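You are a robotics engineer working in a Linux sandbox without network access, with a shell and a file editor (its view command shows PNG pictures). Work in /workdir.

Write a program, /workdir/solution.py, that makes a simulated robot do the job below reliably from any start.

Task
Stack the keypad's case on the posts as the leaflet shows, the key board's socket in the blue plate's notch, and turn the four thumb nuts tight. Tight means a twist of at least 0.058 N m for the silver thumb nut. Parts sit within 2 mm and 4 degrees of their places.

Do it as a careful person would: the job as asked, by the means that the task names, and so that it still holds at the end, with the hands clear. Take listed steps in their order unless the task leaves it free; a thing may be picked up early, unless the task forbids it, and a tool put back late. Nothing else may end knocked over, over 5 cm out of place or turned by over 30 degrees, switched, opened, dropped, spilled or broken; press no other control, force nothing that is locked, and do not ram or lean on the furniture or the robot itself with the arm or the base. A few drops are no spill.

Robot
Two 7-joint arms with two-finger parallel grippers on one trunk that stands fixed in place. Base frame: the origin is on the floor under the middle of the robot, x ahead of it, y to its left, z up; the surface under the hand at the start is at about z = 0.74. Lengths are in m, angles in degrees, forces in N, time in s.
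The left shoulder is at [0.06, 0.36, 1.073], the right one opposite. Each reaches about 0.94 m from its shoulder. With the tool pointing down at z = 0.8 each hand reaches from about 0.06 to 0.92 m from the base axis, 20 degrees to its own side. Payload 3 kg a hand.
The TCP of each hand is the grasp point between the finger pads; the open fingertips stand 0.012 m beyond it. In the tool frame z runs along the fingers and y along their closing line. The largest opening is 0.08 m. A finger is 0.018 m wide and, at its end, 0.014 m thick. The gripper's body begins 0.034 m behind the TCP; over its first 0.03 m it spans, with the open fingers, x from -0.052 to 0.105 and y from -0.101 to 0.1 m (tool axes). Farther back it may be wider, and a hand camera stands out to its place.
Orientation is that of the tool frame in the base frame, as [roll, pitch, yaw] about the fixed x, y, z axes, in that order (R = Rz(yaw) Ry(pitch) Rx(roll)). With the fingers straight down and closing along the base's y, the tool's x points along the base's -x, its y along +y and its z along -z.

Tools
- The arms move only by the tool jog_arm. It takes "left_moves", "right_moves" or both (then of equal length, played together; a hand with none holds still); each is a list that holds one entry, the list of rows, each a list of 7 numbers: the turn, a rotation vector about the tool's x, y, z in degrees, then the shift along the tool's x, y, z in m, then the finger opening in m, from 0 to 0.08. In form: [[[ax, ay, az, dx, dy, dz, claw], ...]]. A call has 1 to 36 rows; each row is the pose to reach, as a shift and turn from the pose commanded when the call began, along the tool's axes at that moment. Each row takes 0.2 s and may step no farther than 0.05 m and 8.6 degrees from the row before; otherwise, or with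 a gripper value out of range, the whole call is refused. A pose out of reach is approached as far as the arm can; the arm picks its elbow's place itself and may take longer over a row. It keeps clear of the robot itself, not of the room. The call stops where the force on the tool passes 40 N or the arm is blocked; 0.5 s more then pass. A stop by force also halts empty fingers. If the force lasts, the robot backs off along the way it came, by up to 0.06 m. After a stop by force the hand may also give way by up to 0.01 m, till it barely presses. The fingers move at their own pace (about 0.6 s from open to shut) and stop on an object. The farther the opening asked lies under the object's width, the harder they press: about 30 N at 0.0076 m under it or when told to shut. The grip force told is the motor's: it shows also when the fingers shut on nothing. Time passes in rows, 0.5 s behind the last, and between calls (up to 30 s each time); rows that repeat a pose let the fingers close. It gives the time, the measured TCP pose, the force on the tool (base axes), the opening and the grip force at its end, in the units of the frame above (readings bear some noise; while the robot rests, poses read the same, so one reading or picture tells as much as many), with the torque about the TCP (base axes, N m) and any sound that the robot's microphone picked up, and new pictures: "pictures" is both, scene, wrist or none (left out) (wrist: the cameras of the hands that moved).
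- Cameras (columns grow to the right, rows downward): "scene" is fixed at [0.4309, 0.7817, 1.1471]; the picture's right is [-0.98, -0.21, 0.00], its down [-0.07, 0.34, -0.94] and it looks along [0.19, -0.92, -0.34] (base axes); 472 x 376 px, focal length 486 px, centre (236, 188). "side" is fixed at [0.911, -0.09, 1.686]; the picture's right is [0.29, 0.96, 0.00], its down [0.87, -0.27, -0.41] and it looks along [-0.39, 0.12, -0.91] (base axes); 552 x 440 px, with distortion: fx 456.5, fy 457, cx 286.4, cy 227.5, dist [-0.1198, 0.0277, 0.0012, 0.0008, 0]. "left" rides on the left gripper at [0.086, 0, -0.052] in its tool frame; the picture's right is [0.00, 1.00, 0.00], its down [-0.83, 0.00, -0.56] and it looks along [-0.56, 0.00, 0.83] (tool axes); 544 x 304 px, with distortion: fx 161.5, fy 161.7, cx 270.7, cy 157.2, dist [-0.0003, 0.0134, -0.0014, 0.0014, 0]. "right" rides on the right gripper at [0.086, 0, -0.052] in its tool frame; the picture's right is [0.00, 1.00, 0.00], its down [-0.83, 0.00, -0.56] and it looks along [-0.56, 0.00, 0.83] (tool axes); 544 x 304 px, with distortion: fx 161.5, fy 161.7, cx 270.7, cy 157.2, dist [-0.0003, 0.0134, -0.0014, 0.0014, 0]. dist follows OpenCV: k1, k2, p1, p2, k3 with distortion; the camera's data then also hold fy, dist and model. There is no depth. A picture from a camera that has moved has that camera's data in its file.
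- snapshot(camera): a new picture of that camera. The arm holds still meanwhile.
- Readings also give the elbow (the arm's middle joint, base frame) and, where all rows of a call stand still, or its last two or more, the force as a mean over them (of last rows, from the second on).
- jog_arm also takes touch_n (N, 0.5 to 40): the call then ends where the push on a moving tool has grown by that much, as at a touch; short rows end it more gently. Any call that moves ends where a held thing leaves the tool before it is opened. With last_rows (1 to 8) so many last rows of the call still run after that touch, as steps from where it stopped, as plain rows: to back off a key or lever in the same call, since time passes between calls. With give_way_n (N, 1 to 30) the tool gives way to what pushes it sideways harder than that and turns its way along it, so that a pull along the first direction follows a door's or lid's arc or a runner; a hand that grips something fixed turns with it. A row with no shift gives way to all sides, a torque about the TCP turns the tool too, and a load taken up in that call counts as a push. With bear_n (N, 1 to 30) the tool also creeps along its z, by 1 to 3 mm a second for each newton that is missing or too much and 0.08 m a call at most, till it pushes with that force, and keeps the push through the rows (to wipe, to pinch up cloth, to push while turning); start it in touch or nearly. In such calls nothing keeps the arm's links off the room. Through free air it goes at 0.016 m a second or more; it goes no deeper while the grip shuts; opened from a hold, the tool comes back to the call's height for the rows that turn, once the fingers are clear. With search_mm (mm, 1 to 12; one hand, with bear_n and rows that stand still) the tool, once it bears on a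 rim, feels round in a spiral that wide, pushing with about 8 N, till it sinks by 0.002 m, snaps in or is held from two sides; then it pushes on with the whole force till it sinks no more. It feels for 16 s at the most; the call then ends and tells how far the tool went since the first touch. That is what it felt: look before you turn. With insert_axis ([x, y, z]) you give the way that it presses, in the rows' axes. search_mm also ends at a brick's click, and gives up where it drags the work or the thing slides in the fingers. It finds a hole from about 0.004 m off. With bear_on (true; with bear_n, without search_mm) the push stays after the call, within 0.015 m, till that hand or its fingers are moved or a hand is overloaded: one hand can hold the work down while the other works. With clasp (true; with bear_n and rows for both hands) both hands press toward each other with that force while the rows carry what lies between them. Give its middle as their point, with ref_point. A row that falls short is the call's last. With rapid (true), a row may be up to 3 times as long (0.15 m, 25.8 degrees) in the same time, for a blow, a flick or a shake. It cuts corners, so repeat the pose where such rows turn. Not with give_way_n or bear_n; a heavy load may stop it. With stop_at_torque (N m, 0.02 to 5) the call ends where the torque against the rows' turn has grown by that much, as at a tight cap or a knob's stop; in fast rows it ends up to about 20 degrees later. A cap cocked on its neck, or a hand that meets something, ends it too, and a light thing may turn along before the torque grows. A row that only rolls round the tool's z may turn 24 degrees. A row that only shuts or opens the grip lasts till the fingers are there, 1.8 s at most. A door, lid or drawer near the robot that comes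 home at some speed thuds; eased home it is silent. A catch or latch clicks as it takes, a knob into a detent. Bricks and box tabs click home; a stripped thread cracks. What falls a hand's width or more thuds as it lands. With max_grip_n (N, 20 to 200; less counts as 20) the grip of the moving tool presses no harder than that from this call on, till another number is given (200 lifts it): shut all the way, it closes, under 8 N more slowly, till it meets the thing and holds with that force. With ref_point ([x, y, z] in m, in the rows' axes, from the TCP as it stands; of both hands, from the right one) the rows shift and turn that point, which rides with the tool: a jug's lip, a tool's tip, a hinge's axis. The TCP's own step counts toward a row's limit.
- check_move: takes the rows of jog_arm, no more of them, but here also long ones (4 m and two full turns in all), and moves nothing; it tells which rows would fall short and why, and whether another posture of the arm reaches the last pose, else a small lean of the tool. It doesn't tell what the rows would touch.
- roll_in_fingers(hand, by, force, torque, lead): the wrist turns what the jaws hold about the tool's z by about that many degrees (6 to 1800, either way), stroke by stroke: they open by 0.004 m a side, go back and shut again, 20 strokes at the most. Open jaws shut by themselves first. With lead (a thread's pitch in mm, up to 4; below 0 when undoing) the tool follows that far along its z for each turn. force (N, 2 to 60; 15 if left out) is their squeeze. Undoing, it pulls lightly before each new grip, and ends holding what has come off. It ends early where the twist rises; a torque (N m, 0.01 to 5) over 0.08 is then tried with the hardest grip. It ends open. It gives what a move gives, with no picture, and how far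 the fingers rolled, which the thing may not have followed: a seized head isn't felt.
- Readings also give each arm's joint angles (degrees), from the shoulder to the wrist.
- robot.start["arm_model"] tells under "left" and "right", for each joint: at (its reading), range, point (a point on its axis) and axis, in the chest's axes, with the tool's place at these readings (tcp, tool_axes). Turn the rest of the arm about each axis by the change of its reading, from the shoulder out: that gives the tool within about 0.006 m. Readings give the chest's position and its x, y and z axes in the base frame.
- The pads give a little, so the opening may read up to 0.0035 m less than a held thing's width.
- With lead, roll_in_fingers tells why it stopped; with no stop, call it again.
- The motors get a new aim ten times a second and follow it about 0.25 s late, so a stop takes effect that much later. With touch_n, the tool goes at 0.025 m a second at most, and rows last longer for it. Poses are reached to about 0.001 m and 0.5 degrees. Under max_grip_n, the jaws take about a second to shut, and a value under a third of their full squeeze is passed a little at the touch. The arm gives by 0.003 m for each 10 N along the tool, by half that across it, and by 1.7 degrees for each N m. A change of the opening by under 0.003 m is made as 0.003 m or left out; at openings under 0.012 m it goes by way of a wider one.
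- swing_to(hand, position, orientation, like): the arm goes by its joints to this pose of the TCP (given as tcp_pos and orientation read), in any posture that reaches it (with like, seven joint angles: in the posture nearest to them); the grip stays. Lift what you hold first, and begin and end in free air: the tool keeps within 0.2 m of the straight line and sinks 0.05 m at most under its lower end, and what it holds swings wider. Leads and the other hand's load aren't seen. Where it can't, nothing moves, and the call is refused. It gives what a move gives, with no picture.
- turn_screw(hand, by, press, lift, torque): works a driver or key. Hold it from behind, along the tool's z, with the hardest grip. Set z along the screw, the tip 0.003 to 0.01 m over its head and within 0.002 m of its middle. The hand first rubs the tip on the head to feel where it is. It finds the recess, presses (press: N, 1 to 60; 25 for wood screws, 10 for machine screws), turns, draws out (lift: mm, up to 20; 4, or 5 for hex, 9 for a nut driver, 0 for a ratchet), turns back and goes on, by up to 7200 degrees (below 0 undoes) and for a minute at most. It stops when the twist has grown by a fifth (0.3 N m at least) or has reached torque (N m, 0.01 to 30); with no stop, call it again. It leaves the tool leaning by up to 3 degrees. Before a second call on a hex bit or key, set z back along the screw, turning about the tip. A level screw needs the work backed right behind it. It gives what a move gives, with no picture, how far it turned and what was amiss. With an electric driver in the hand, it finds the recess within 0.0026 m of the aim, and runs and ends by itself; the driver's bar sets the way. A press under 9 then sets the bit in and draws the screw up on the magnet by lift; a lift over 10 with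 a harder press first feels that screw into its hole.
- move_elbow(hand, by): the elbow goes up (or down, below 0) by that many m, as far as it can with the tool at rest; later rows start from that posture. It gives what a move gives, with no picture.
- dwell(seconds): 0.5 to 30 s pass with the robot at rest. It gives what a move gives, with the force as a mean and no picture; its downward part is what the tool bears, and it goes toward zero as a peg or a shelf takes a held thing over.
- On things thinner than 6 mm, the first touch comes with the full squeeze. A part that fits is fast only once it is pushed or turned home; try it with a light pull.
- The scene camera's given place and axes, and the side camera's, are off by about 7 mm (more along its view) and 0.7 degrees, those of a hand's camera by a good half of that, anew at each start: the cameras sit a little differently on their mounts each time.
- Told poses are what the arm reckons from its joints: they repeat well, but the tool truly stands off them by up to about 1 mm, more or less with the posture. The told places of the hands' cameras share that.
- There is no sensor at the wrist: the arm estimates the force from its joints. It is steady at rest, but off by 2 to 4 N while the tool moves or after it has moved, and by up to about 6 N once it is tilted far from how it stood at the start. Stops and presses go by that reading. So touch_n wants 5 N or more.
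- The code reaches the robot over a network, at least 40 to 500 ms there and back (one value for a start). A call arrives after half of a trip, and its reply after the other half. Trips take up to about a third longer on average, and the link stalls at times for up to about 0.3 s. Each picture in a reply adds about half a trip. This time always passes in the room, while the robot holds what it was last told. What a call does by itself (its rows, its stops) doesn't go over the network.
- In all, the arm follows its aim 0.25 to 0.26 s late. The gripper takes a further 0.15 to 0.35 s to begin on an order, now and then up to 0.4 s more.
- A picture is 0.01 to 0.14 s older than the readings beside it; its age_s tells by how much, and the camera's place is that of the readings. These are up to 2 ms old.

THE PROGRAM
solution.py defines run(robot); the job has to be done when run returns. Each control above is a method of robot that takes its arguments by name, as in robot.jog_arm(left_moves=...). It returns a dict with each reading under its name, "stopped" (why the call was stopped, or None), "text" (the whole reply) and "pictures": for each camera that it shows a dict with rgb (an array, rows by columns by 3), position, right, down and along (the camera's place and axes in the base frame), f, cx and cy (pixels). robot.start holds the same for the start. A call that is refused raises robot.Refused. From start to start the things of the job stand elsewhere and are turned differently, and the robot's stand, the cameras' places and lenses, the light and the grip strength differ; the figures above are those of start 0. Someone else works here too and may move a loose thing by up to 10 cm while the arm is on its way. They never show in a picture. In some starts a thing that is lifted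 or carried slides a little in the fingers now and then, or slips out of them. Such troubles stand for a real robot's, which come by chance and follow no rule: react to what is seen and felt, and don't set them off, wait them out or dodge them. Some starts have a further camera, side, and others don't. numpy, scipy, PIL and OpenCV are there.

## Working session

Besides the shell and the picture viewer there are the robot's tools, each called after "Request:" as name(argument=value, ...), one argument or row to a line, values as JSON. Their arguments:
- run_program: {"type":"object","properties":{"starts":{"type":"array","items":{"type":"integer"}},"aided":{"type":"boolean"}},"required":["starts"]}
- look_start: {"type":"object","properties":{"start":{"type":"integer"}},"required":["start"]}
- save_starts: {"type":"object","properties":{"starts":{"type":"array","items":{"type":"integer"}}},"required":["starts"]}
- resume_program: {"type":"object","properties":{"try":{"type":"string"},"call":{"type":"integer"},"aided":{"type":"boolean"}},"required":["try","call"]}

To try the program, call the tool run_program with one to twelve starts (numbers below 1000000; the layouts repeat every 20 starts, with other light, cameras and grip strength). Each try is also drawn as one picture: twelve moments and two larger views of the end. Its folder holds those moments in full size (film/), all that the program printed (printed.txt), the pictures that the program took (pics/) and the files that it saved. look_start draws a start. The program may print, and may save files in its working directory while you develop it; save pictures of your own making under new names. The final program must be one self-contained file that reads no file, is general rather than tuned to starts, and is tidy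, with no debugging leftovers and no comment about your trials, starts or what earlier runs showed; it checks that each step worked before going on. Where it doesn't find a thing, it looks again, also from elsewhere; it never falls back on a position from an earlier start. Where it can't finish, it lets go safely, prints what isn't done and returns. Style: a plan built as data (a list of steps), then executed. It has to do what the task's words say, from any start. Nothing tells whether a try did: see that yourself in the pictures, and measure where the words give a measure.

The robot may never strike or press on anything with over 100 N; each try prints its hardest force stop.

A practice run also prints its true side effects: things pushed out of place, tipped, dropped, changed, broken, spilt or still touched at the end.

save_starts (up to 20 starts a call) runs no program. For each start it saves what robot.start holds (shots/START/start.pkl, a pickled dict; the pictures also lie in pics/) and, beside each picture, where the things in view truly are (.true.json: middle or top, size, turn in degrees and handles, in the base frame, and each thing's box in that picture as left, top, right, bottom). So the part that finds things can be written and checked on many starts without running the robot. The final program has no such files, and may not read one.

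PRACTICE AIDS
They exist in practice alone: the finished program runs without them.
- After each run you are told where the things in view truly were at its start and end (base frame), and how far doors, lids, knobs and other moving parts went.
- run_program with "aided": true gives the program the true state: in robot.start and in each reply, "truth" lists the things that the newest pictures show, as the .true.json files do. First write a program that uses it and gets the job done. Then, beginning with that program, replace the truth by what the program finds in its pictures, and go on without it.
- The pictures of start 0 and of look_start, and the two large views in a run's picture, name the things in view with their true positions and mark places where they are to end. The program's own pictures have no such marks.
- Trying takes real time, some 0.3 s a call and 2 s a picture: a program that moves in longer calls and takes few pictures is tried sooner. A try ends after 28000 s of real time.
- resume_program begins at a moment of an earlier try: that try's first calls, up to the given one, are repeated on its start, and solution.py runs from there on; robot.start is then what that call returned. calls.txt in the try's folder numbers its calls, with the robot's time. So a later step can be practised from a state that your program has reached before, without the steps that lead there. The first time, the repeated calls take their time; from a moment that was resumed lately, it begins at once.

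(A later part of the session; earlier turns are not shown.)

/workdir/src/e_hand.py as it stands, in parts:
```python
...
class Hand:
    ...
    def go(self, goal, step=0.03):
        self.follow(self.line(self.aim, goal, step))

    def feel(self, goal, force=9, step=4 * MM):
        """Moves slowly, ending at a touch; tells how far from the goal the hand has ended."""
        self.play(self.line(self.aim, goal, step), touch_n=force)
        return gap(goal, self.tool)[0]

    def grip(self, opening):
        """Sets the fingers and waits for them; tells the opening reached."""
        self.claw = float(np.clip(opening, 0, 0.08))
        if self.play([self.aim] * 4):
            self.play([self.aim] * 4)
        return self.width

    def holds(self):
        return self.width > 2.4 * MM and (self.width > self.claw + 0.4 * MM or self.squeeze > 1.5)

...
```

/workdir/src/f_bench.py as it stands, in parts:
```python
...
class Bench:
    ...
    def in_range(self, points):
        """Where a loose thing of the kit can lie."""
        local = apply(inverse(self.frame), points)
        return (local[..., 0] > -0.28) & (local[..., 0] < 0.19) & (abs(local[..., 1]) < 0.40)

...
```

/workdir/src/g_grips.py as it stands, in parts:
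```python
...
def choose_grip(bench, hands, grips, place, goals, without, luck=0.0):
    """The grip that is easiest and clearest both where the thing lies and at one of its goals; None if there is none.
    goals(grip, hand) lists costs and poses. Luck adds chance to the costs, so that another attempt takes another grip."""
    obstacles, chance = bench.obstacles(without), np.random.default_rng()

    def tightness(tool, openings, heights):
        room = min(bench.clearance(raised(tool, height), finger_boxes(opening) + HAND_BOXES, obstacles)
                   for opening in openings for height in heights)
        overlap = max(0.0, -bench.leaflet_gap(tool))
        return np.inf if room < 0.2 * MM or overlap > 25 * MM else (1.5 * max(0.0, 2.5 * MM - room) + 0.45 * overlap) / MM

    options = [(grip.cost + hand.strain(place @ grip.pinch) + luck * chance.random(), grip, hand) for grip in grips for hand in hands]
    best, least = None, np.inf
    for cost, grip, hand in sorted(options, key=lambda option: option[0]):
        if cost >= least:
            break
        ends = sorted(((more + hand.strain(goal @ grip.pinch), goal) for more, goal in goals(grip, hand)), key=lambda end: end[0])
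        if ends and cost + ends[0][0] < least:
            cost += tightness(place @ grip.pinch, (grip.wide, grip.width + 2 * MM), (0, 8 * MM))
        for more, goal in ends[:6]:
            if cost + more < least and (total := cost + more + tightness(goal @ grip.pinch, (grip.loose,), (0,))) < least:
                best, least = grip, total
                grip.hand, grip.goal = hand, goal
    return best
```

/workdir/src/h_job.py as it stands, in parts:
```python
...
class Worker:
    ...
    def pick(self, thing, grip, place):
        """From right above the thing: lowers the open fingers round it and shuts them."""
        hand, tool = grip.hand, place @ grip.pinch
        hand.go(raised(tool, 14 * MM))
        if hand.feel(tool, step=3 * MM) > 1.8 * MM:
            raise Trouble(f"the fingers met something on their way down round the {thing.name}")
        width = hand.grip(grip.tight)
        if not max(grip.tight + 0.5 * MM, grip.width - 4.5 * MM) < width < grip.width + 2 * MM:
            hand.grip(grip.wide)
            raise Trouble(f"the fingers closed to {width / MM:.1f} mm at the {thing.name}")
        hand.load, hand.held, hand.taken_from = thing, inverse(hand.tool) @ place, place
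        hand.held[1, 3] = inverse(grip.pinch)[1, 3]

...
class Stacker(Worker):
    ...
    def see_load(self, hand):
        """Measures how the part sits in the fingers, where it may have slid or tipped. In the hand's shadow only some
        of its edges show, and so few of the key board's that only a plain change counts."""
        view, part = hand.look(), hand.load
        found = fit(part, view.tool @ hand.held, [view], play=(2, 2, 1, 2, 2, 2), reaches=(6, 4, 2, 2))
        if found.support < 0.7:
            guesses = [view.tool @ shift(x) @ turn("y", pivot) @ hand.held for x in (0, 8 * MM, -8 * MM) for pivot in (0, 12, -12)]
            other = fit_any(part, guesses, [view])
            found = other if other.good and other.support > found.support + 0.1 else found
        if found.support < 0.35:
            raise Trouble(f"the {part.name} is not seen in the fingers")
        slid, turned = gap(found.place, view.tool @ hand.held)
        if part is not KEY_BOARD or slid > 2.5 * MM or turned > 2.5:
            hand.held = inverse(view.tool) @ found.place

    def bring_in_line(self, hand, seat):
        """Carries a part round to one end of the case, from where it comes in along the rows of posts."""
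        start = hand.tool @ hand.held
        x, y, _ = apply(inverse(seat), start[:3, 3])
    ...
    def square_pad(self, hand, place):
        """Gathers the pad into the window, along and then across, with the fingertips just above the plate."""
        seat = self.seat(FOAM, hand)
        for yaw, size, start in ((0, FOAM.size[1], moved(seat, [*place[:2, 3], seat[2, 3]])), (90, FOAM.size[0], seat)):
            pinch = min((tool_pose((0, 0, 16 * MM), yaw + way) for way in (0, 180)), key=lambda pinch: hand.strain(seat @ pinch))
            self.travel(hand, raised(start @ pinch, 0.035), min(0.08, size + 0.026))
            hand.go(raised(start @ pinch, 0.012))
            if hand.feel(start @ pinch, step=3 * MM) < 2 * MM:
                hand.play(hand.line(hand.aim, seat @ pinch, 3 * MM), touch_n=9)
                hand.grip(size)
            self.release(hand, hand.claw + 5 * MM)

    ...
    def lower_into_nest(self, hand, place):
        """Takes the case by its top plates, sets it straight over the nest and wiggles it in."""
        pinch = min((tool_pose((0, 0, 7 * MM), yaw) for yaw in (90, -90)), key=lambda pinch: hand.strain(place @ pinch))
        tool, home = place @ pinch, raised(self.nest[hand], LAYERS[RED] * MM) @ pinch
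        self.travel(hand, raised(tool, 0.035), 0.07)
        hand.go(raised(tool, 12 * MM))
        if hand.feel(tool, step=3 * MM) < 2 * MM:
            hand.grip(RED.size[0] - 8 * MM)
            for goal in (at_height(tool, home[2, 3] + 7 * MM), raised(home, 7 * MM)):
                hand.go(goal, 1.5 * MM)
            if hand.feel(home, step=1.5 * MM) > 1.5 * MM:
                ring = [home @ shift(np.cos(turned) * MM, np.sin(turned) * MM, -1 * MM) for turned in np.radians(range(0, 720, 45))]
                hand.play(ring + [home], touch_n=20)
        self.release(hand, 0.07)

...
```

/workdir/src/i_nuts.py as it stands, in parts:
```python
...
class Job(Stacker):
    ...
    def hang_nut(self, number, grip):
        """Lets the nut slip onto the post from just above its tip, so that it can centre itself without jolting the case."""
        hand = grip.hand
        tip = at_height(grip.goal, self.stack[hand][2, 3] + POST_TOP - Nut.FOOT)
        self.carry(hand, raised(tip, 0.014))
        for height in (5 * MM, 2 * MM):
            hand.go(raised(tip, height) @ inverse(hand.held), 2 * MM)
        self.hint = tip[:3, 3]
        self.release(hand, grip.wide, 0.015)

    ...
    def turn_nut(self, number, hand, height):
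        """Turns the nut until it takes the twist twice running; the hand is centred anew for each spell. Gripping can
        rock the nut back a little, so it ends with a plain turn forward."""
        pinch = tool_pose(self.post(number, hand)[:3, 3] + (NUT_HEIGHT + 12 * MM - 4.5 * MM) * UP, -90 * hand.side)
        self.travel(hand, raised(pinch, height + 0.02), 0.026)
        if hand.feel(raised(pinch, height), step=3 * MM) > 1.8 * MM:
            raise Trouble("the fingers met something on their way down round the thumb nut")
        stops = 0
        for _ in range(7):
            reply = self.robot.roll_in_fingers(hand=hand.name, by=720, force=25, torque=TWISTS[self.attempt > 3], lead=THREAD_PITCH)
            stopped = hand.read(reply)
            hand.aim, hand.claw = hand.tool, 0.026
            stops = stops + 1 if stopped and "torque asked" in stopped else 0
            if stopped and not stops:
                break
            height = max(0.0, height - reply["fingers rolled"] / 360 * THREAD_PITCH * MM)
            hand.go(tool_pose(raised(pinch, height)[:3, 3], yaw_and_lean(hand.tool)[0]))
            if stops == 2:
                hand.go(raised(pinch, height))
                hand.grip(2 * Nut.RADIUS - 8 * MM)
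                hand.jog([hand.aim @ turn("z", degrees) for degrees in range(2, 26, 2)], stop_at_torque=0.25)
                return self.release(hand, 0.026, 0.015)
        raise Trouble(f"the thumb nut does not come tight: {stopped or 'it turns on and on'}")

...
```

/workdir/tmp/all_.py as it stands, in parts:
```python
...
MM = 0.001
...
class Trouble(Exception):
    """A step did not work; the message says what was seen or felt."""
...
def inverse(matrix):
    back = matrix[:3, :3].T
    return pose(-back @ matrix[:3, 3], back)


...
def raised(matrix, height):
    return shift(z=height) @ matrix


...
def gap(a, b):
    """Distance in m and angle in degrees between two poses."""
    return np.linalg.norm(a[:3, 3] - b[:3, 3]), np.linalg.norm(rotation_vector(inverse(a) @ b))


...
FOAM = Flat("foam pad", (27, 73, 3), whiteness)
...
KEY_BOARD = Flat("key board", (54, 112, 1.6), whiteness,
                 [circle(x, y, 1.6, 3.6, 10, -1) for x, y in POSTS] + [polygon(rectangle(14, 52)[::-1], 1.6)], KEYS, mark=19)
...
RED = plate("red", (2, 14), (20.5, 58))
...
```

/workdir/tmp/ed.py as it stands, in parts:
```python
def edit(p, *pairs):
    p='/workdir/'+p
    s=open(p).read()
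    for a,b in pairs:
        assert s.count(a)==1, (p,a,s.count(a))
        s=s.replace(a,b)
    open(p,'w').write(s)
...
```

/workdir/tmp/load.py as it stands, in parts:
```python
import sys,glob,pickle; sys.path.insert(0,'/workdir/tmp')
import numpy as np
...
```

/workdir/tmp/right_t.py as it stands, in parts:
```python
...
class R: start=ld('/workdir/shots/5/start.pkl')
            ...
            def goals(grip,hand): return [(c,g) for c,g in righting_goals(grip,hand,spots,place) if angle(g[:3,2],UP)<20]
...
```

```bash
cd /workdir/tmp && cat > /tmp/e1.py <<'EOF'
import sys; sys.path.insert(0,'/workdir/tmp')
from ed import *
edit('src/h_job.py',
('''        if hand.feel(tool, step=3 * MM) > 1.8 * MM:
            raise Trouble(f"the fingers met something on their way down round the {thing.name}")
        width = hand.grip(grip.tight)
        if not max(grip.tight + 0.5 * MM, grip.width - 4.5 * MM) < width < grip.width + 2 * MM:
''','''        if not hand.sink(tool):
            raise Trouble(f"the fingers met something on their way down round the {thing.name}")
        width, give = hand.grip(grip.tight), (9 if thing is FOAM else 4.5) * MM
        if not (hand.holds() and grip.width - give < width < grip.width + 2 * MM):
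'''),
('''        if found.support < 0.35:
            raise Trouble(f"the {part.name} is not seen in the fingers")
        slid, turned = gap(found.place, view.tool @ hand.held)
        if part is not KEY_BOARD or slid > 2.5 * MM or turned > 2.5:
            hand.held = inverse(view.tool) @ found.place
''','''        slid, turned = gap(found.place, view.tool @ hand.held)
        if part is KEY_BOARD and (found.support < 0.45 or slid < 2.5 * MM and turned < 2.5):
            return
        if found.support < 0.35:
            raise Trouble(f"the {part.name} is not seen in the fingers")
        hand.held = inverse(view.tool) @ found.place
'''),
('''            if hand.feel(start @ pinch, step=3 * MM) < 2 * MM:
''','''            if hand.sink(start @ pinch):
'''),
('''        if hand.feel(tool, step=3 * MM) < 2 * MM:
            hand.grip(RED.size[0] - 8 * MM)
''','''        if hand.sink(tool):
            hand.grip(RED.size[0] - 8 * MM)
'''))
edit('src/e_hand.py',
('''    def grip(self, opening):
''','''    def sink(self, goal):
        """Lowers the open fingers round something; tells whether they got there. A first touch may be only noise."""
        return any(self.feel(goal, step=3 * MM) < 1.8 * MM for _ in range(2))

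    def grip(self, opening):
'''))
edit('src/i_nuts.py',
('''        """Lets the nut slip onto the post from just above its tip, so that it can centre itself without jolting the case."""
''','''        """Lowers the nut until the thread takes it, and lets go there, for lifting it again would lift the case."""
'''),
('''        for height in (5 * MM, 2 * MM):
            hand.go(raised(tip, height) @ inverse(hand.held), 2 * MM)
''','''        hand.go(raised(tip, 3 * MM) @ inverse(hand.held), 6 * MM)
        for _ in range(3):
            if hand.feel(raised(tip, -7 * MM) @ inverse(hand.held), 6, 1.5 * MM) < 6.5 * MM:
                break
'''),
('''        if hand.feel(raised(pinch, height), step=3 * MM) > 1.8 * MM:
''','''        if not hand.sink(raised(pinch, height)):
'''))
edit('src/f_bench.py',('(local[..., 0] < 0.19)','(local[..., 0] < 0.155)'))
edit('src/g_grips.py',
('''        return np.inf if room < 0.2 * MM or overlap''','''        return np.inf if room < (0.2 - luck / 2) * MM or overlap'''),
('''goals(grip, hand) lists costs and poses. Luck adds chance to the costs, so that another attempt takes another grip."""''',
 '''goals(grip, hand) lists costs and poses. Luck adds chance to the costs and allows a tighter fit, so that another
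    attempt takes another grip."""'''))
EOF
python3 /tmp/e1.py && cd /workdir && tmp/build.sh && cat src/b_vision.py src/d_nuts.py
```

```text
1742 solution.py


# ---------------------------------------------------------------- boxes

def box(x, y, z):
    """A box from its three ranges in mm, as (middle, half sizes) in m."""
    low, high = np.array([x, y, z], float).T * MM
    return (low + high) / 2, abs(high - low) / 2


def finger_boxes(opening):
    half = opening / 2 / MM
    return [box(x, (side * half, side * (half + thick)), z) for side in (1, -1)
            for x, thick, z in (((-9, 9), 14, (-6, 12)), ((-10, 10), 21, (-14, -6)), ((-11, 11), 27, (-46, -14)))]


HAND_BOXES = [box((-24, 24), (-101, 101), (-100, -40)), box((-52, 0), (-25, 25), (-100, -45)),
              box((72, 100), (-14, 14), (-70, -36)), box((0, 105), (-14, 14), (-100, -58))]


def box_distance(points, boxes):
    """The distance of each point from the nearest box; below zero inside one."""
    beyond = np.array([abs(points - middle) - half for middle, half in boxes])
    return (np.linalg.norm(np.maximum(beyond, 0), axis=2) + np.minimum(beyond.max(axis=2), 0)).min(axis=0)


def within(frame, half, points):
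    """Which points lie over the rectangle with these half sizes round the frame's origin."""
    return np.all(abs(apply(inverse(frame), points)[..., :2]) < half[:2], axis=-1)


def box_points(middle, half, spacing=4 * MM):
    """Points spread over a box's faces."""
    grid = np.stack(np.meshgrid(*[np.linspace(-1, 1, int(2 * h / spacing) + 2) for h in half]), -1).reshape(-1, 3)
    return middle + half * grid[abs(grid).max(axis=1) == 1]


def box_hides(eye, points, middle, half):
    """Which points lie behind the box, seen from the eye."""
    sight = points - eye + 1e-12
    crossings = np.array([(middle + side * half - eye) / sight for side in (1, -1)])
    enters, leaves = crossings.min(axis=0).max(axis=1), crossings.max(axis=0).min(axis=1)
    return (enters < leaves) & (enters < 1) & (leaves > 0)


# ---------------------------------------------------------------- pictures

CAMERA_MOUNT = shift(0.086, 0, -0.052) @ turn("y", -34.2) @ turn("z", 90)


class View:
    """One picture of a hand's camera, with the hand as it stood."""

    def __init__(self, picture, hand):
        self.hand = hand
        axes = np.column_stack([picture[axis] for axis in ("right", "down", "along")])
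        told = pose(picture["position"], Rotation.from_matrix(axes).as_matrix())
        self.tool = between(hand.tool, told @ inverse(CAMERA_MOUNT), 0.5)
        self.own_solids = [(self.tool, (middle, half + 1.5 * MM)) for middle, half in finger_boxes(hand.width) + HAND_BOXES[:1]]
        self.focal = np.array([picture["f"], picture.get("fy", picture["f"])])
        self.centre = np.array([picture["cx"], picture["cy"]])
        self.lens = np.array(picture.get("dist", np.zeros(5)), float)
        self.rgb = np.ascontiguousarray(picture["rgb"])
        self.size = np.array(self.rgb.shape[1::-1])

    @property
    def camera(self):
        return self.tool @ self.hand.mount

    def pixels(self, local):
        """Where points, given in the camera's frame, lie in the picture."""
        x, y = (np.clip(local[..., i] / np.maximum(local[..., 2], 1e-4), -3, 3) for i in (0, 1))
        k1, k2, p1, p2, k3 = self.lens
        r2 = x * x + y * y
        gain = 1 + r2 * (k1 + r2 * (k2 + r2 * k3))
        bent = [x * gain + 2 * p1 * x * y + p2 * (r2 + 2 * x * x), y * gain + p1 * (r2 + 2 * y * y) + 2 * p2 * x * y]
        return np.stack(bent, -1) * self.focal + self.centre

    def project(self, points):
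        return self.pixels(apply(inverse(self.camera), points))

    def shows(self, points, solids=()):
        """Which points lie in the picture and are hidden neither by the hand nor by the given (pose, box) pairs."""
        pixels = self.project(points)
        shown = np.all((pixels > 4) & (pixels < self.size - 5), axis=1)
        eye = self.camera[:3, 3]
        for frame, solid in self.own_solids + list(solids):
            back = inverse(frame)
            shown &= ~box_hides(apply(back, eye), apply(back, points), *solid)
        return shown

    def uncovered(self, solids):
        """An image that is 1 where neither the hand nor any of the (pose, box) pairs is seen, and 0 elsewhere."""
        image = np.ones(self.rgb.shape[:2], np.float32)
        image[[0, -1]] = image[:, [0, -1]] = 0
        for frame, (middle, half) in self.own_solids + list(solids):
            local = apply(inverse(self.camera) @ frame, box_points(middle, half + 0.7 * MM, spacing=0.02))
            local = local[local[:, 2] > 0.3 * np.linalg.norm(local, axis=1)]
            if len(local):
                cv2.fillConvexPoly(image, cv2.convexHull(np.round(self.pixels(local)).astype(np.int32)), 0)
        return image

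    def colours(self):
        return self.rgb.astype(np.float32)


def sample(image, pixels):
    """The image's values at pixel places of any array shape."""
    flat = pixels.reshape(-1, pixels.shape[-2], 2).astype(np.float32)
    values = cv2.remap(image, flat, None, cv2.INTER_LINEAR, borderMode=cv2.BORDER_REPLICATE)
    return values.reshape(pixels.shape[:-1] + image.shape[2:])


def tint(view, hue, tolerance):
    """How strongly each pixel has a hue, in grey levels."""
    hsv = cv2.cvtColor(view.colours(), cv2.COLOR_RGB2HSV)
    return hsv[..., 1] * hsv[..., 2] * np.exp(-0.5 * (wrap(hsv[..., 0] - hue) / tolerance) ** 4)


def whiteness(view):
    return view.colours().min(axis=2)


# ---------------------------------------------------------------- fitting outlines to pictures

def polygon(corners, height, spacing=2.5, trim=1.5):
    """Edge samples (place, direction, outward normal) of a polygon given anticlockwise in mm; clockwise makes a hole."""
    samples = []
    for a, b in zip(corners, np.roll(corners, -1, axis=0)):
        length, (dx, dy) = np.linalg.norm(b - a), unit(b - a)
        for t in np.linspace(trim, length - trim, max(2, int((length - 2 * trim) / spacing) + 1)):
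            samples.append([np.r_[a + t * np.array([dx, dy]), height] * MM, (dx, dy, 0), (dy, -dx, 0)])
    return np.array(samples)


def rectangle(width, length):
    return np.array([[1, 1], [-1, 1], [-1, -1], [1, -1]]) * [width / 2, length / 2]


def circle(x, y, height, radius, count, side=1):
    """Edge samples of a disc, or with side -1 of a hole."""
    turns = np.arange(count) * 2 * np.pi / count
    out = np.column_stack([np.cos(turns), np.sin(turns), 0 * turns])
    return np.stack([(out * radius + [x, y, height]) * MM, np.cross(UP, out), side * out], axis=1)


class Sighting:
    """A shape in a view: finds the shape's edges in the picture near where a pose puts them. Where a side face shows,
    the light decides whether its upper or its lower edge stands out, so an edge may lie anywhere on that face."""

    def __init__(self, shape, view, solids=()):
        self.shape, self.view, self.solids = shape, view, list(solids)
        self.image = shape.paint(view)

    def mark(self, local, reach):
        view, place = self.view, self.view.camera @ local
        eye = inverse(local)[:3, 3]
        edges, faces = self.shape.outline(eye)
        shown = view.shows(apply(place, edges[:, 0]), self.solids + [(place, b) for b in self.shape.blocks]) & (unit(eye)[2] > 0.15)
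        edges, half_down = edges[shown], faces[shown, None] * -UP / 2
        self.points, self.sides, self.found = edges[:, 0] + half_down, edges[:, 2], np.zeros(len(edges), bool)
        self.marks, self.normals, self.slack = np.zeros((len(edges), 2)), np.zeros((len(edges), 2)), np.zeros(len(edges))
        if not len(edges):
            return
        pixels, ahead, outside, lower = (view.pixels(apply(local, self.points + step))
                                         for step in (0, edges[:, 1] * 0.1 * MM, edges[:, 2] * 0.1 * MM, half_down))
        along = unit(ahead - pixels)
        normals = along[:, ::-1] * [1, -1]
        self.normals = normals * np.sign(np.sum(normals * (outside - pixels), axis=1, keepdims=True))
        self.slack = abs(np.sum((lower - pixels) * normals, axis=1))
        span = reach + min(np.ceil(self.slack.max()), 6) + 1.5
        offsets = np.arange(-span, span + 0.1, 0.5)
        lines = pixels[:, None] + self.normals[:, None] * offsets[:, None]
        profile = np.mean([sample(self.image, lines + along[:, None] * side) for side in (-1, 0, 1)], axis=0)
        fall = profile[:, :-4] - profile[:, 4:]
        if fall.ndim == 3:
            fall = np.linalg.norm(fall, axis=2)
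        offsets, rows = offsets[3:-3], np.arange(len(edges))
        beyond = np.maximum(abs(offsets) - self.slack[:, None], 0) / reach
        peaks = np.where((fall[:, 1:-1] >= fall[:, :-2]) & (fall[:, 1:-1] > fall[:, 2:]) & (beyond <= 1), fall[:, 1:-1], 0)
        best = np.argmax(peaks * np.exp(-0.7 * beyond ** 2), axis=1)
        before, at, after = (fall[rows, best + i] for i in range(3))
        found = offsets[best] + np.clip(0.25 * (before - after) / np.minimum(before - 2 * at + after, -1e-6), -0.25, 0.25)
        self.marks = pixels + self.normals * found[:, None]
        self.found = peaks[rows, best] > max(self.shape.faintest, 0.2 * np.percentile(peaks[rows, best], 75))

    def misses(self, local, glow):
        """How far, in pixels, each found edge lies outside the outline."""
        outside = np.sum((self.marks - self.view.pixels(apply(local, self.points))) * self.normals, axis=1) - glow
        return (outside - 0.85 * np.clip(outside, -self.slack, self.slack))[self.found]


def align(sightings, arrange, spread, reaches):
    """Robust least squares on the edges. arrange(numbers) gives each sighting's shape in its camera's frame; the
    numbers start at zero and are expected within spread. One more number is the glow that makes bright faces look too
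    large. Tells the numbers, the share of the outline that is borne out both across and along, and how much shows."""
    spread = np.r_[spread, 0.3]
    numbers = np.zeros(len(spread))

    def residuals(trial):
        values = trial * spread
        return np.concatenate([s.misses(local, values[-1]) for s, local in zip(sightings, arrange(values[:-1]))])

    for reach in reaches:
        for sighting, local in zip(sightings, arrange((numbers * spread)[:-1])):
            sighting.mark(local, reach)
        errors = residuals(numbers)
        slopes = np.column_stack([(residuals(numbers + step) - errors) / 0.01 for step in np.eye(len(numbers)) * 0.01])
        change, scale = np.zeros(len(numbers)), max(0.5, reach / 4)
        for _ in range(4):
            weights = 1 / (1 + ((errors + slopes @ change) / scale) ** 2) / (2 * scale) ** 2
            normal = slopes.T @ (slopes * weights[:, None]) + np.eye(len(numbers))
            change = -np.linalg.solve(normal, slopes.T @ (weights * errors) + numbers)
        numbers = numbers + change
    sides = np.concatenate([s.sides[:, :2] for s in sightings]) ** 2
    agreed = sides[np.concatenate([s.found for s in sightings])][abs(residuals(numbers)) < 0.8]
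    return (numbers * spread)[:-1], np.sqrt(np.prod(agreed.sum(axis=0) / (sides.sum(axis=0) + 0.1))), len(sides)


# ---------------------------------------------------------------- the thumb nuts

class Nut:
    """A thumb nut. Its frame lies in the middle of its head, with z pointing away from the collar."""

    name = "thumb nut"
    RADIUS, COLLAR, BORE = 8 * MM, 4.5 * MM, 2 * MM
    TOP, FOOT = 4.3 * MM, -8.7 * MM
    TILTS = (0, 51, 90, 180)        # it can rest on its collar, leaning, on its side and on its head
    boxes = [box((-7, 7), (-7, 7), (-4.3, 4.3)), box((-4, 4), (-4, 4), (-8.7, -4.3))]

    @classmethod
    def resting(cls, tilt, azimuth):
        """The pose of a nut that rests on a floor at the origin, its top leaning toward the azimuth."""
        up, out = np.cos(np.radians(tilt)), np.sin(np.radians(tilt))
        height = max(cls.TOP * abs(up) + cls.RADIUS * out, -cls.FOOT * up + cls.COLLAR * out)
        return shift(z=height) @ turn("z", azimuth) @ turn("y", tilt)

    @classmethod
    def outline(cls, eye):
        """The places and directions of the rims and flanks that show from the eye."""
        rims = [circle(0, 0, z / MM, radius / MM, count)[:, :2] for z, radius, count in
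                ((cls.TOP, cls.RADIUS, 24), (-cls.TOP, cls.RADIUS, 16), (cls.FOOT, cls.COLLAR, 14))]
        across = unit(np.cross(UP, eye))
        flanks = [[side * radius * across + z * UP, UP] for side in (1, -1) for radius, z in
                  [(cls.RADIUS, z) for z in np.array([-3, -1, 1, 3]) * MM] + [(cls.COLLAR, z) for z in (-5.5 * MM, -7.5 * MM)]]
        edges = np.concatenate(rims + [flanks] * bool(np.hypot(*unit(eye)[:2]) > 0.4))
        way = edges[:, None, 0] + unit(eye) * np.array([0.5, 1.5, 3, 5, 8, 12])[:, None] * MM
        bound = np.where(way[..., 2] > -cls.TOP, cls.RADIUS, cls.COLLAR) * (way[..., 2] < cls.TOP) * (way[..., 2] > cls.FOOT)
        return edges[np.all(np.hypot(way[..., 0], way[..., 1]) > bound - 0.03 * MM, axis=1)]


def grain(image):
    """For each pixel, how plainly an edge runs there, with twice the edge's angle, as two channels."""
    slopes = np.array(np.gradient(cv2.GaussianBlur(image, (0, 0), 0.7), axis=(0, 1)))
    rows, columns = np.sum(slopes ** 2, axis=-1)
    strength = rows + columns
    return np.dstack([columns - rows, 2 * np.sum(slopes[0] * slopes[1], axis=-1)]) / (
        0.5 * strength + 0.8 * cv2.GaussianBlur(strength, (0, 0), 2) + 6)[..., None]


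class NutSight:
    """Rates poses of a nut against one view."""

    def __init__(self, view, solids=()):
        self.view, self.solids = view, list(solids)
        self.grain, self.grey = grain(view.colours()), view.colours().mean(axis=2)

    def rate(self, place, offsets):
        """For the pose moved by each offset: how well edges run along its outline, in its weakest direction too, and
        how dark its bore is. None if too little of it shows."""
        view = self.view
        eye = apply(inverse(place), view.camera[:3, 3])
        edges = Nut.outline(eye)
        edges = edges[view.shows(apply(place, edges[:, 0]), self.solids)]
        if len(edges) < 15:
            return None
        pixels, ahead = (view.project(apply(place, edges[:, 0] + step)) for step in (0, edges[:, 1] * 0.1 * MM))
        moves = (view.project(place[:3, 3] + offsets) - view.project(place[:3, 3]))[:, None]
        x, y = unit(ahead - pixels).T
        agreement = np.sum(sample(self.grain, pixels + moves) * np.column_stack([y * y - x * x, -2 * x * y]), axis=2)
        weights = np.column_stack([x, y, (x + y) * 0.71, (x - y) * 0.71]) ** 6
        by_direction = agreement @ weights / (weights.sum(axis=0) + 1)
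        score = (by_direction.mean(axis=1) + by_direction.min(axis=1)) / 2 * np.sqrt(len(edges) / 45)
        end, facing = Nut.TOP if eye[2] > 0 else Nut.FOOT, abs(unit(eye)[2])
        if facing > 0.3:
            inner, outer = (sample(self.grey, view.project(apply(place, circle(0, 0, end / MM, radius, 12)[:, 0])) + moves) for radius in (0.7, 3.6))
            contrast = 1 - inner.mean(axis=1) / (np.sort(outer, axis=1)[:, :2].mean(axis=1) + 1)
            score += 0.4 * facing * (np.clip(1.8 * contrast, -0.2, 1) - 0.25)
        return score


def rate_nut(sights, place, reach, step):
    """The best score of the pose when it is moved about on its floor, and that pose."""
    steps = np.arange(-reach, reach + step / 2, step)
    offsets = np.array([(x, y, 0) for x in steps for y in steps])
    scores = [score for sight in sights if (score := sight.rate(place, offsets)) is not None]
    score = sum(scores, np.zeros(len(offsets))) / (len(scores) + 0.7)
    return score.max(), pose(offsets[score.argmax()]) @ place


def nut_near(sights, spot, reach=9 * MM):
    """The likeliest resting pose of a nut near a spot on its floor, with its score."""
    sights = [sight for sight in sights if sight.view.shows(spot[None] + 8 * MM * UP, sight.solids)[0]]
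    if not sights:
        return 0.0, pose(spot)
    rated = [(*rate_nut(sights, pose(spot) @ Nut.resting(tilt, azimuth), reach, 1 * MM), tilt, azimuth)
             for tilt in Nut.TILTS for azimuth in (range(0, 360, 20) if tilt % 180 else [0])]
    refined = []
    for _, place, tilt, azimuth in sorted(rated, key=lambda entry: -entry[0])[:3]:
        for turned, lifted in product((0, -5, 5, -10, 10) if tilt % 180 else [0], (0, -0.7 * MM, 0.7 * MM)):
            start = pose([*place[:2, 3], spot[2] + lifted]) @ Nut.resting(tilt, azimuth + turned)
            refined.append(rate_nut(sights, start, 1.5 * MM, 0.25 * MM))
    return max(refined, key=lambda entry: entry[0])


def round_spots(views, grid, allowed, solids, count):
    """The grid's points round which the views have most edges in a ring of a nut's size, best first."""
    radius = int(11 * MM / grid.step)
    rows, columns = np.mgrid[-radius:radius + 1, -radius:radius + 1] * grid.step
    squared = rows ** 2 + columns ** 2 + 1e-12
    ring = np.exp(-0.5 * ((np.sqrt(squared) - Nut.RADIUS) / (1.8 * MM)) ** 2)
    kernels = [(k * ring / squared / ring.sum()).astype(np.float32) for k in (columns ** 2 - rows ** 2, 2 * rows * columns)]
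    total, weight = 0.0, 0.7
    for view in views:
        image, shown = grid.lay(view, view.colours(), solids)
        near = np.clip((0.2 / np.linalg.norm(grid.points - view.camera[:3, 3], axis=-1)) ** 3, 0, 1) * shown
        field = grain(image) * cv2.erode(shown.astype(np.float32), np.ones((3, 3)))[..., None]
        total = total + near * sum(cv2.filter2D(np.ascontiguousarray(field[..., i]), -1, kernels[i]) for i in (0, 1))
        weight = weight + near
    score = (total / weight * allowed(grid.points)).astype(np.float32)
    return [(score[cell], grid.points[cell]) for cell in grid.peaks(score, 11 * MM, count)]
```

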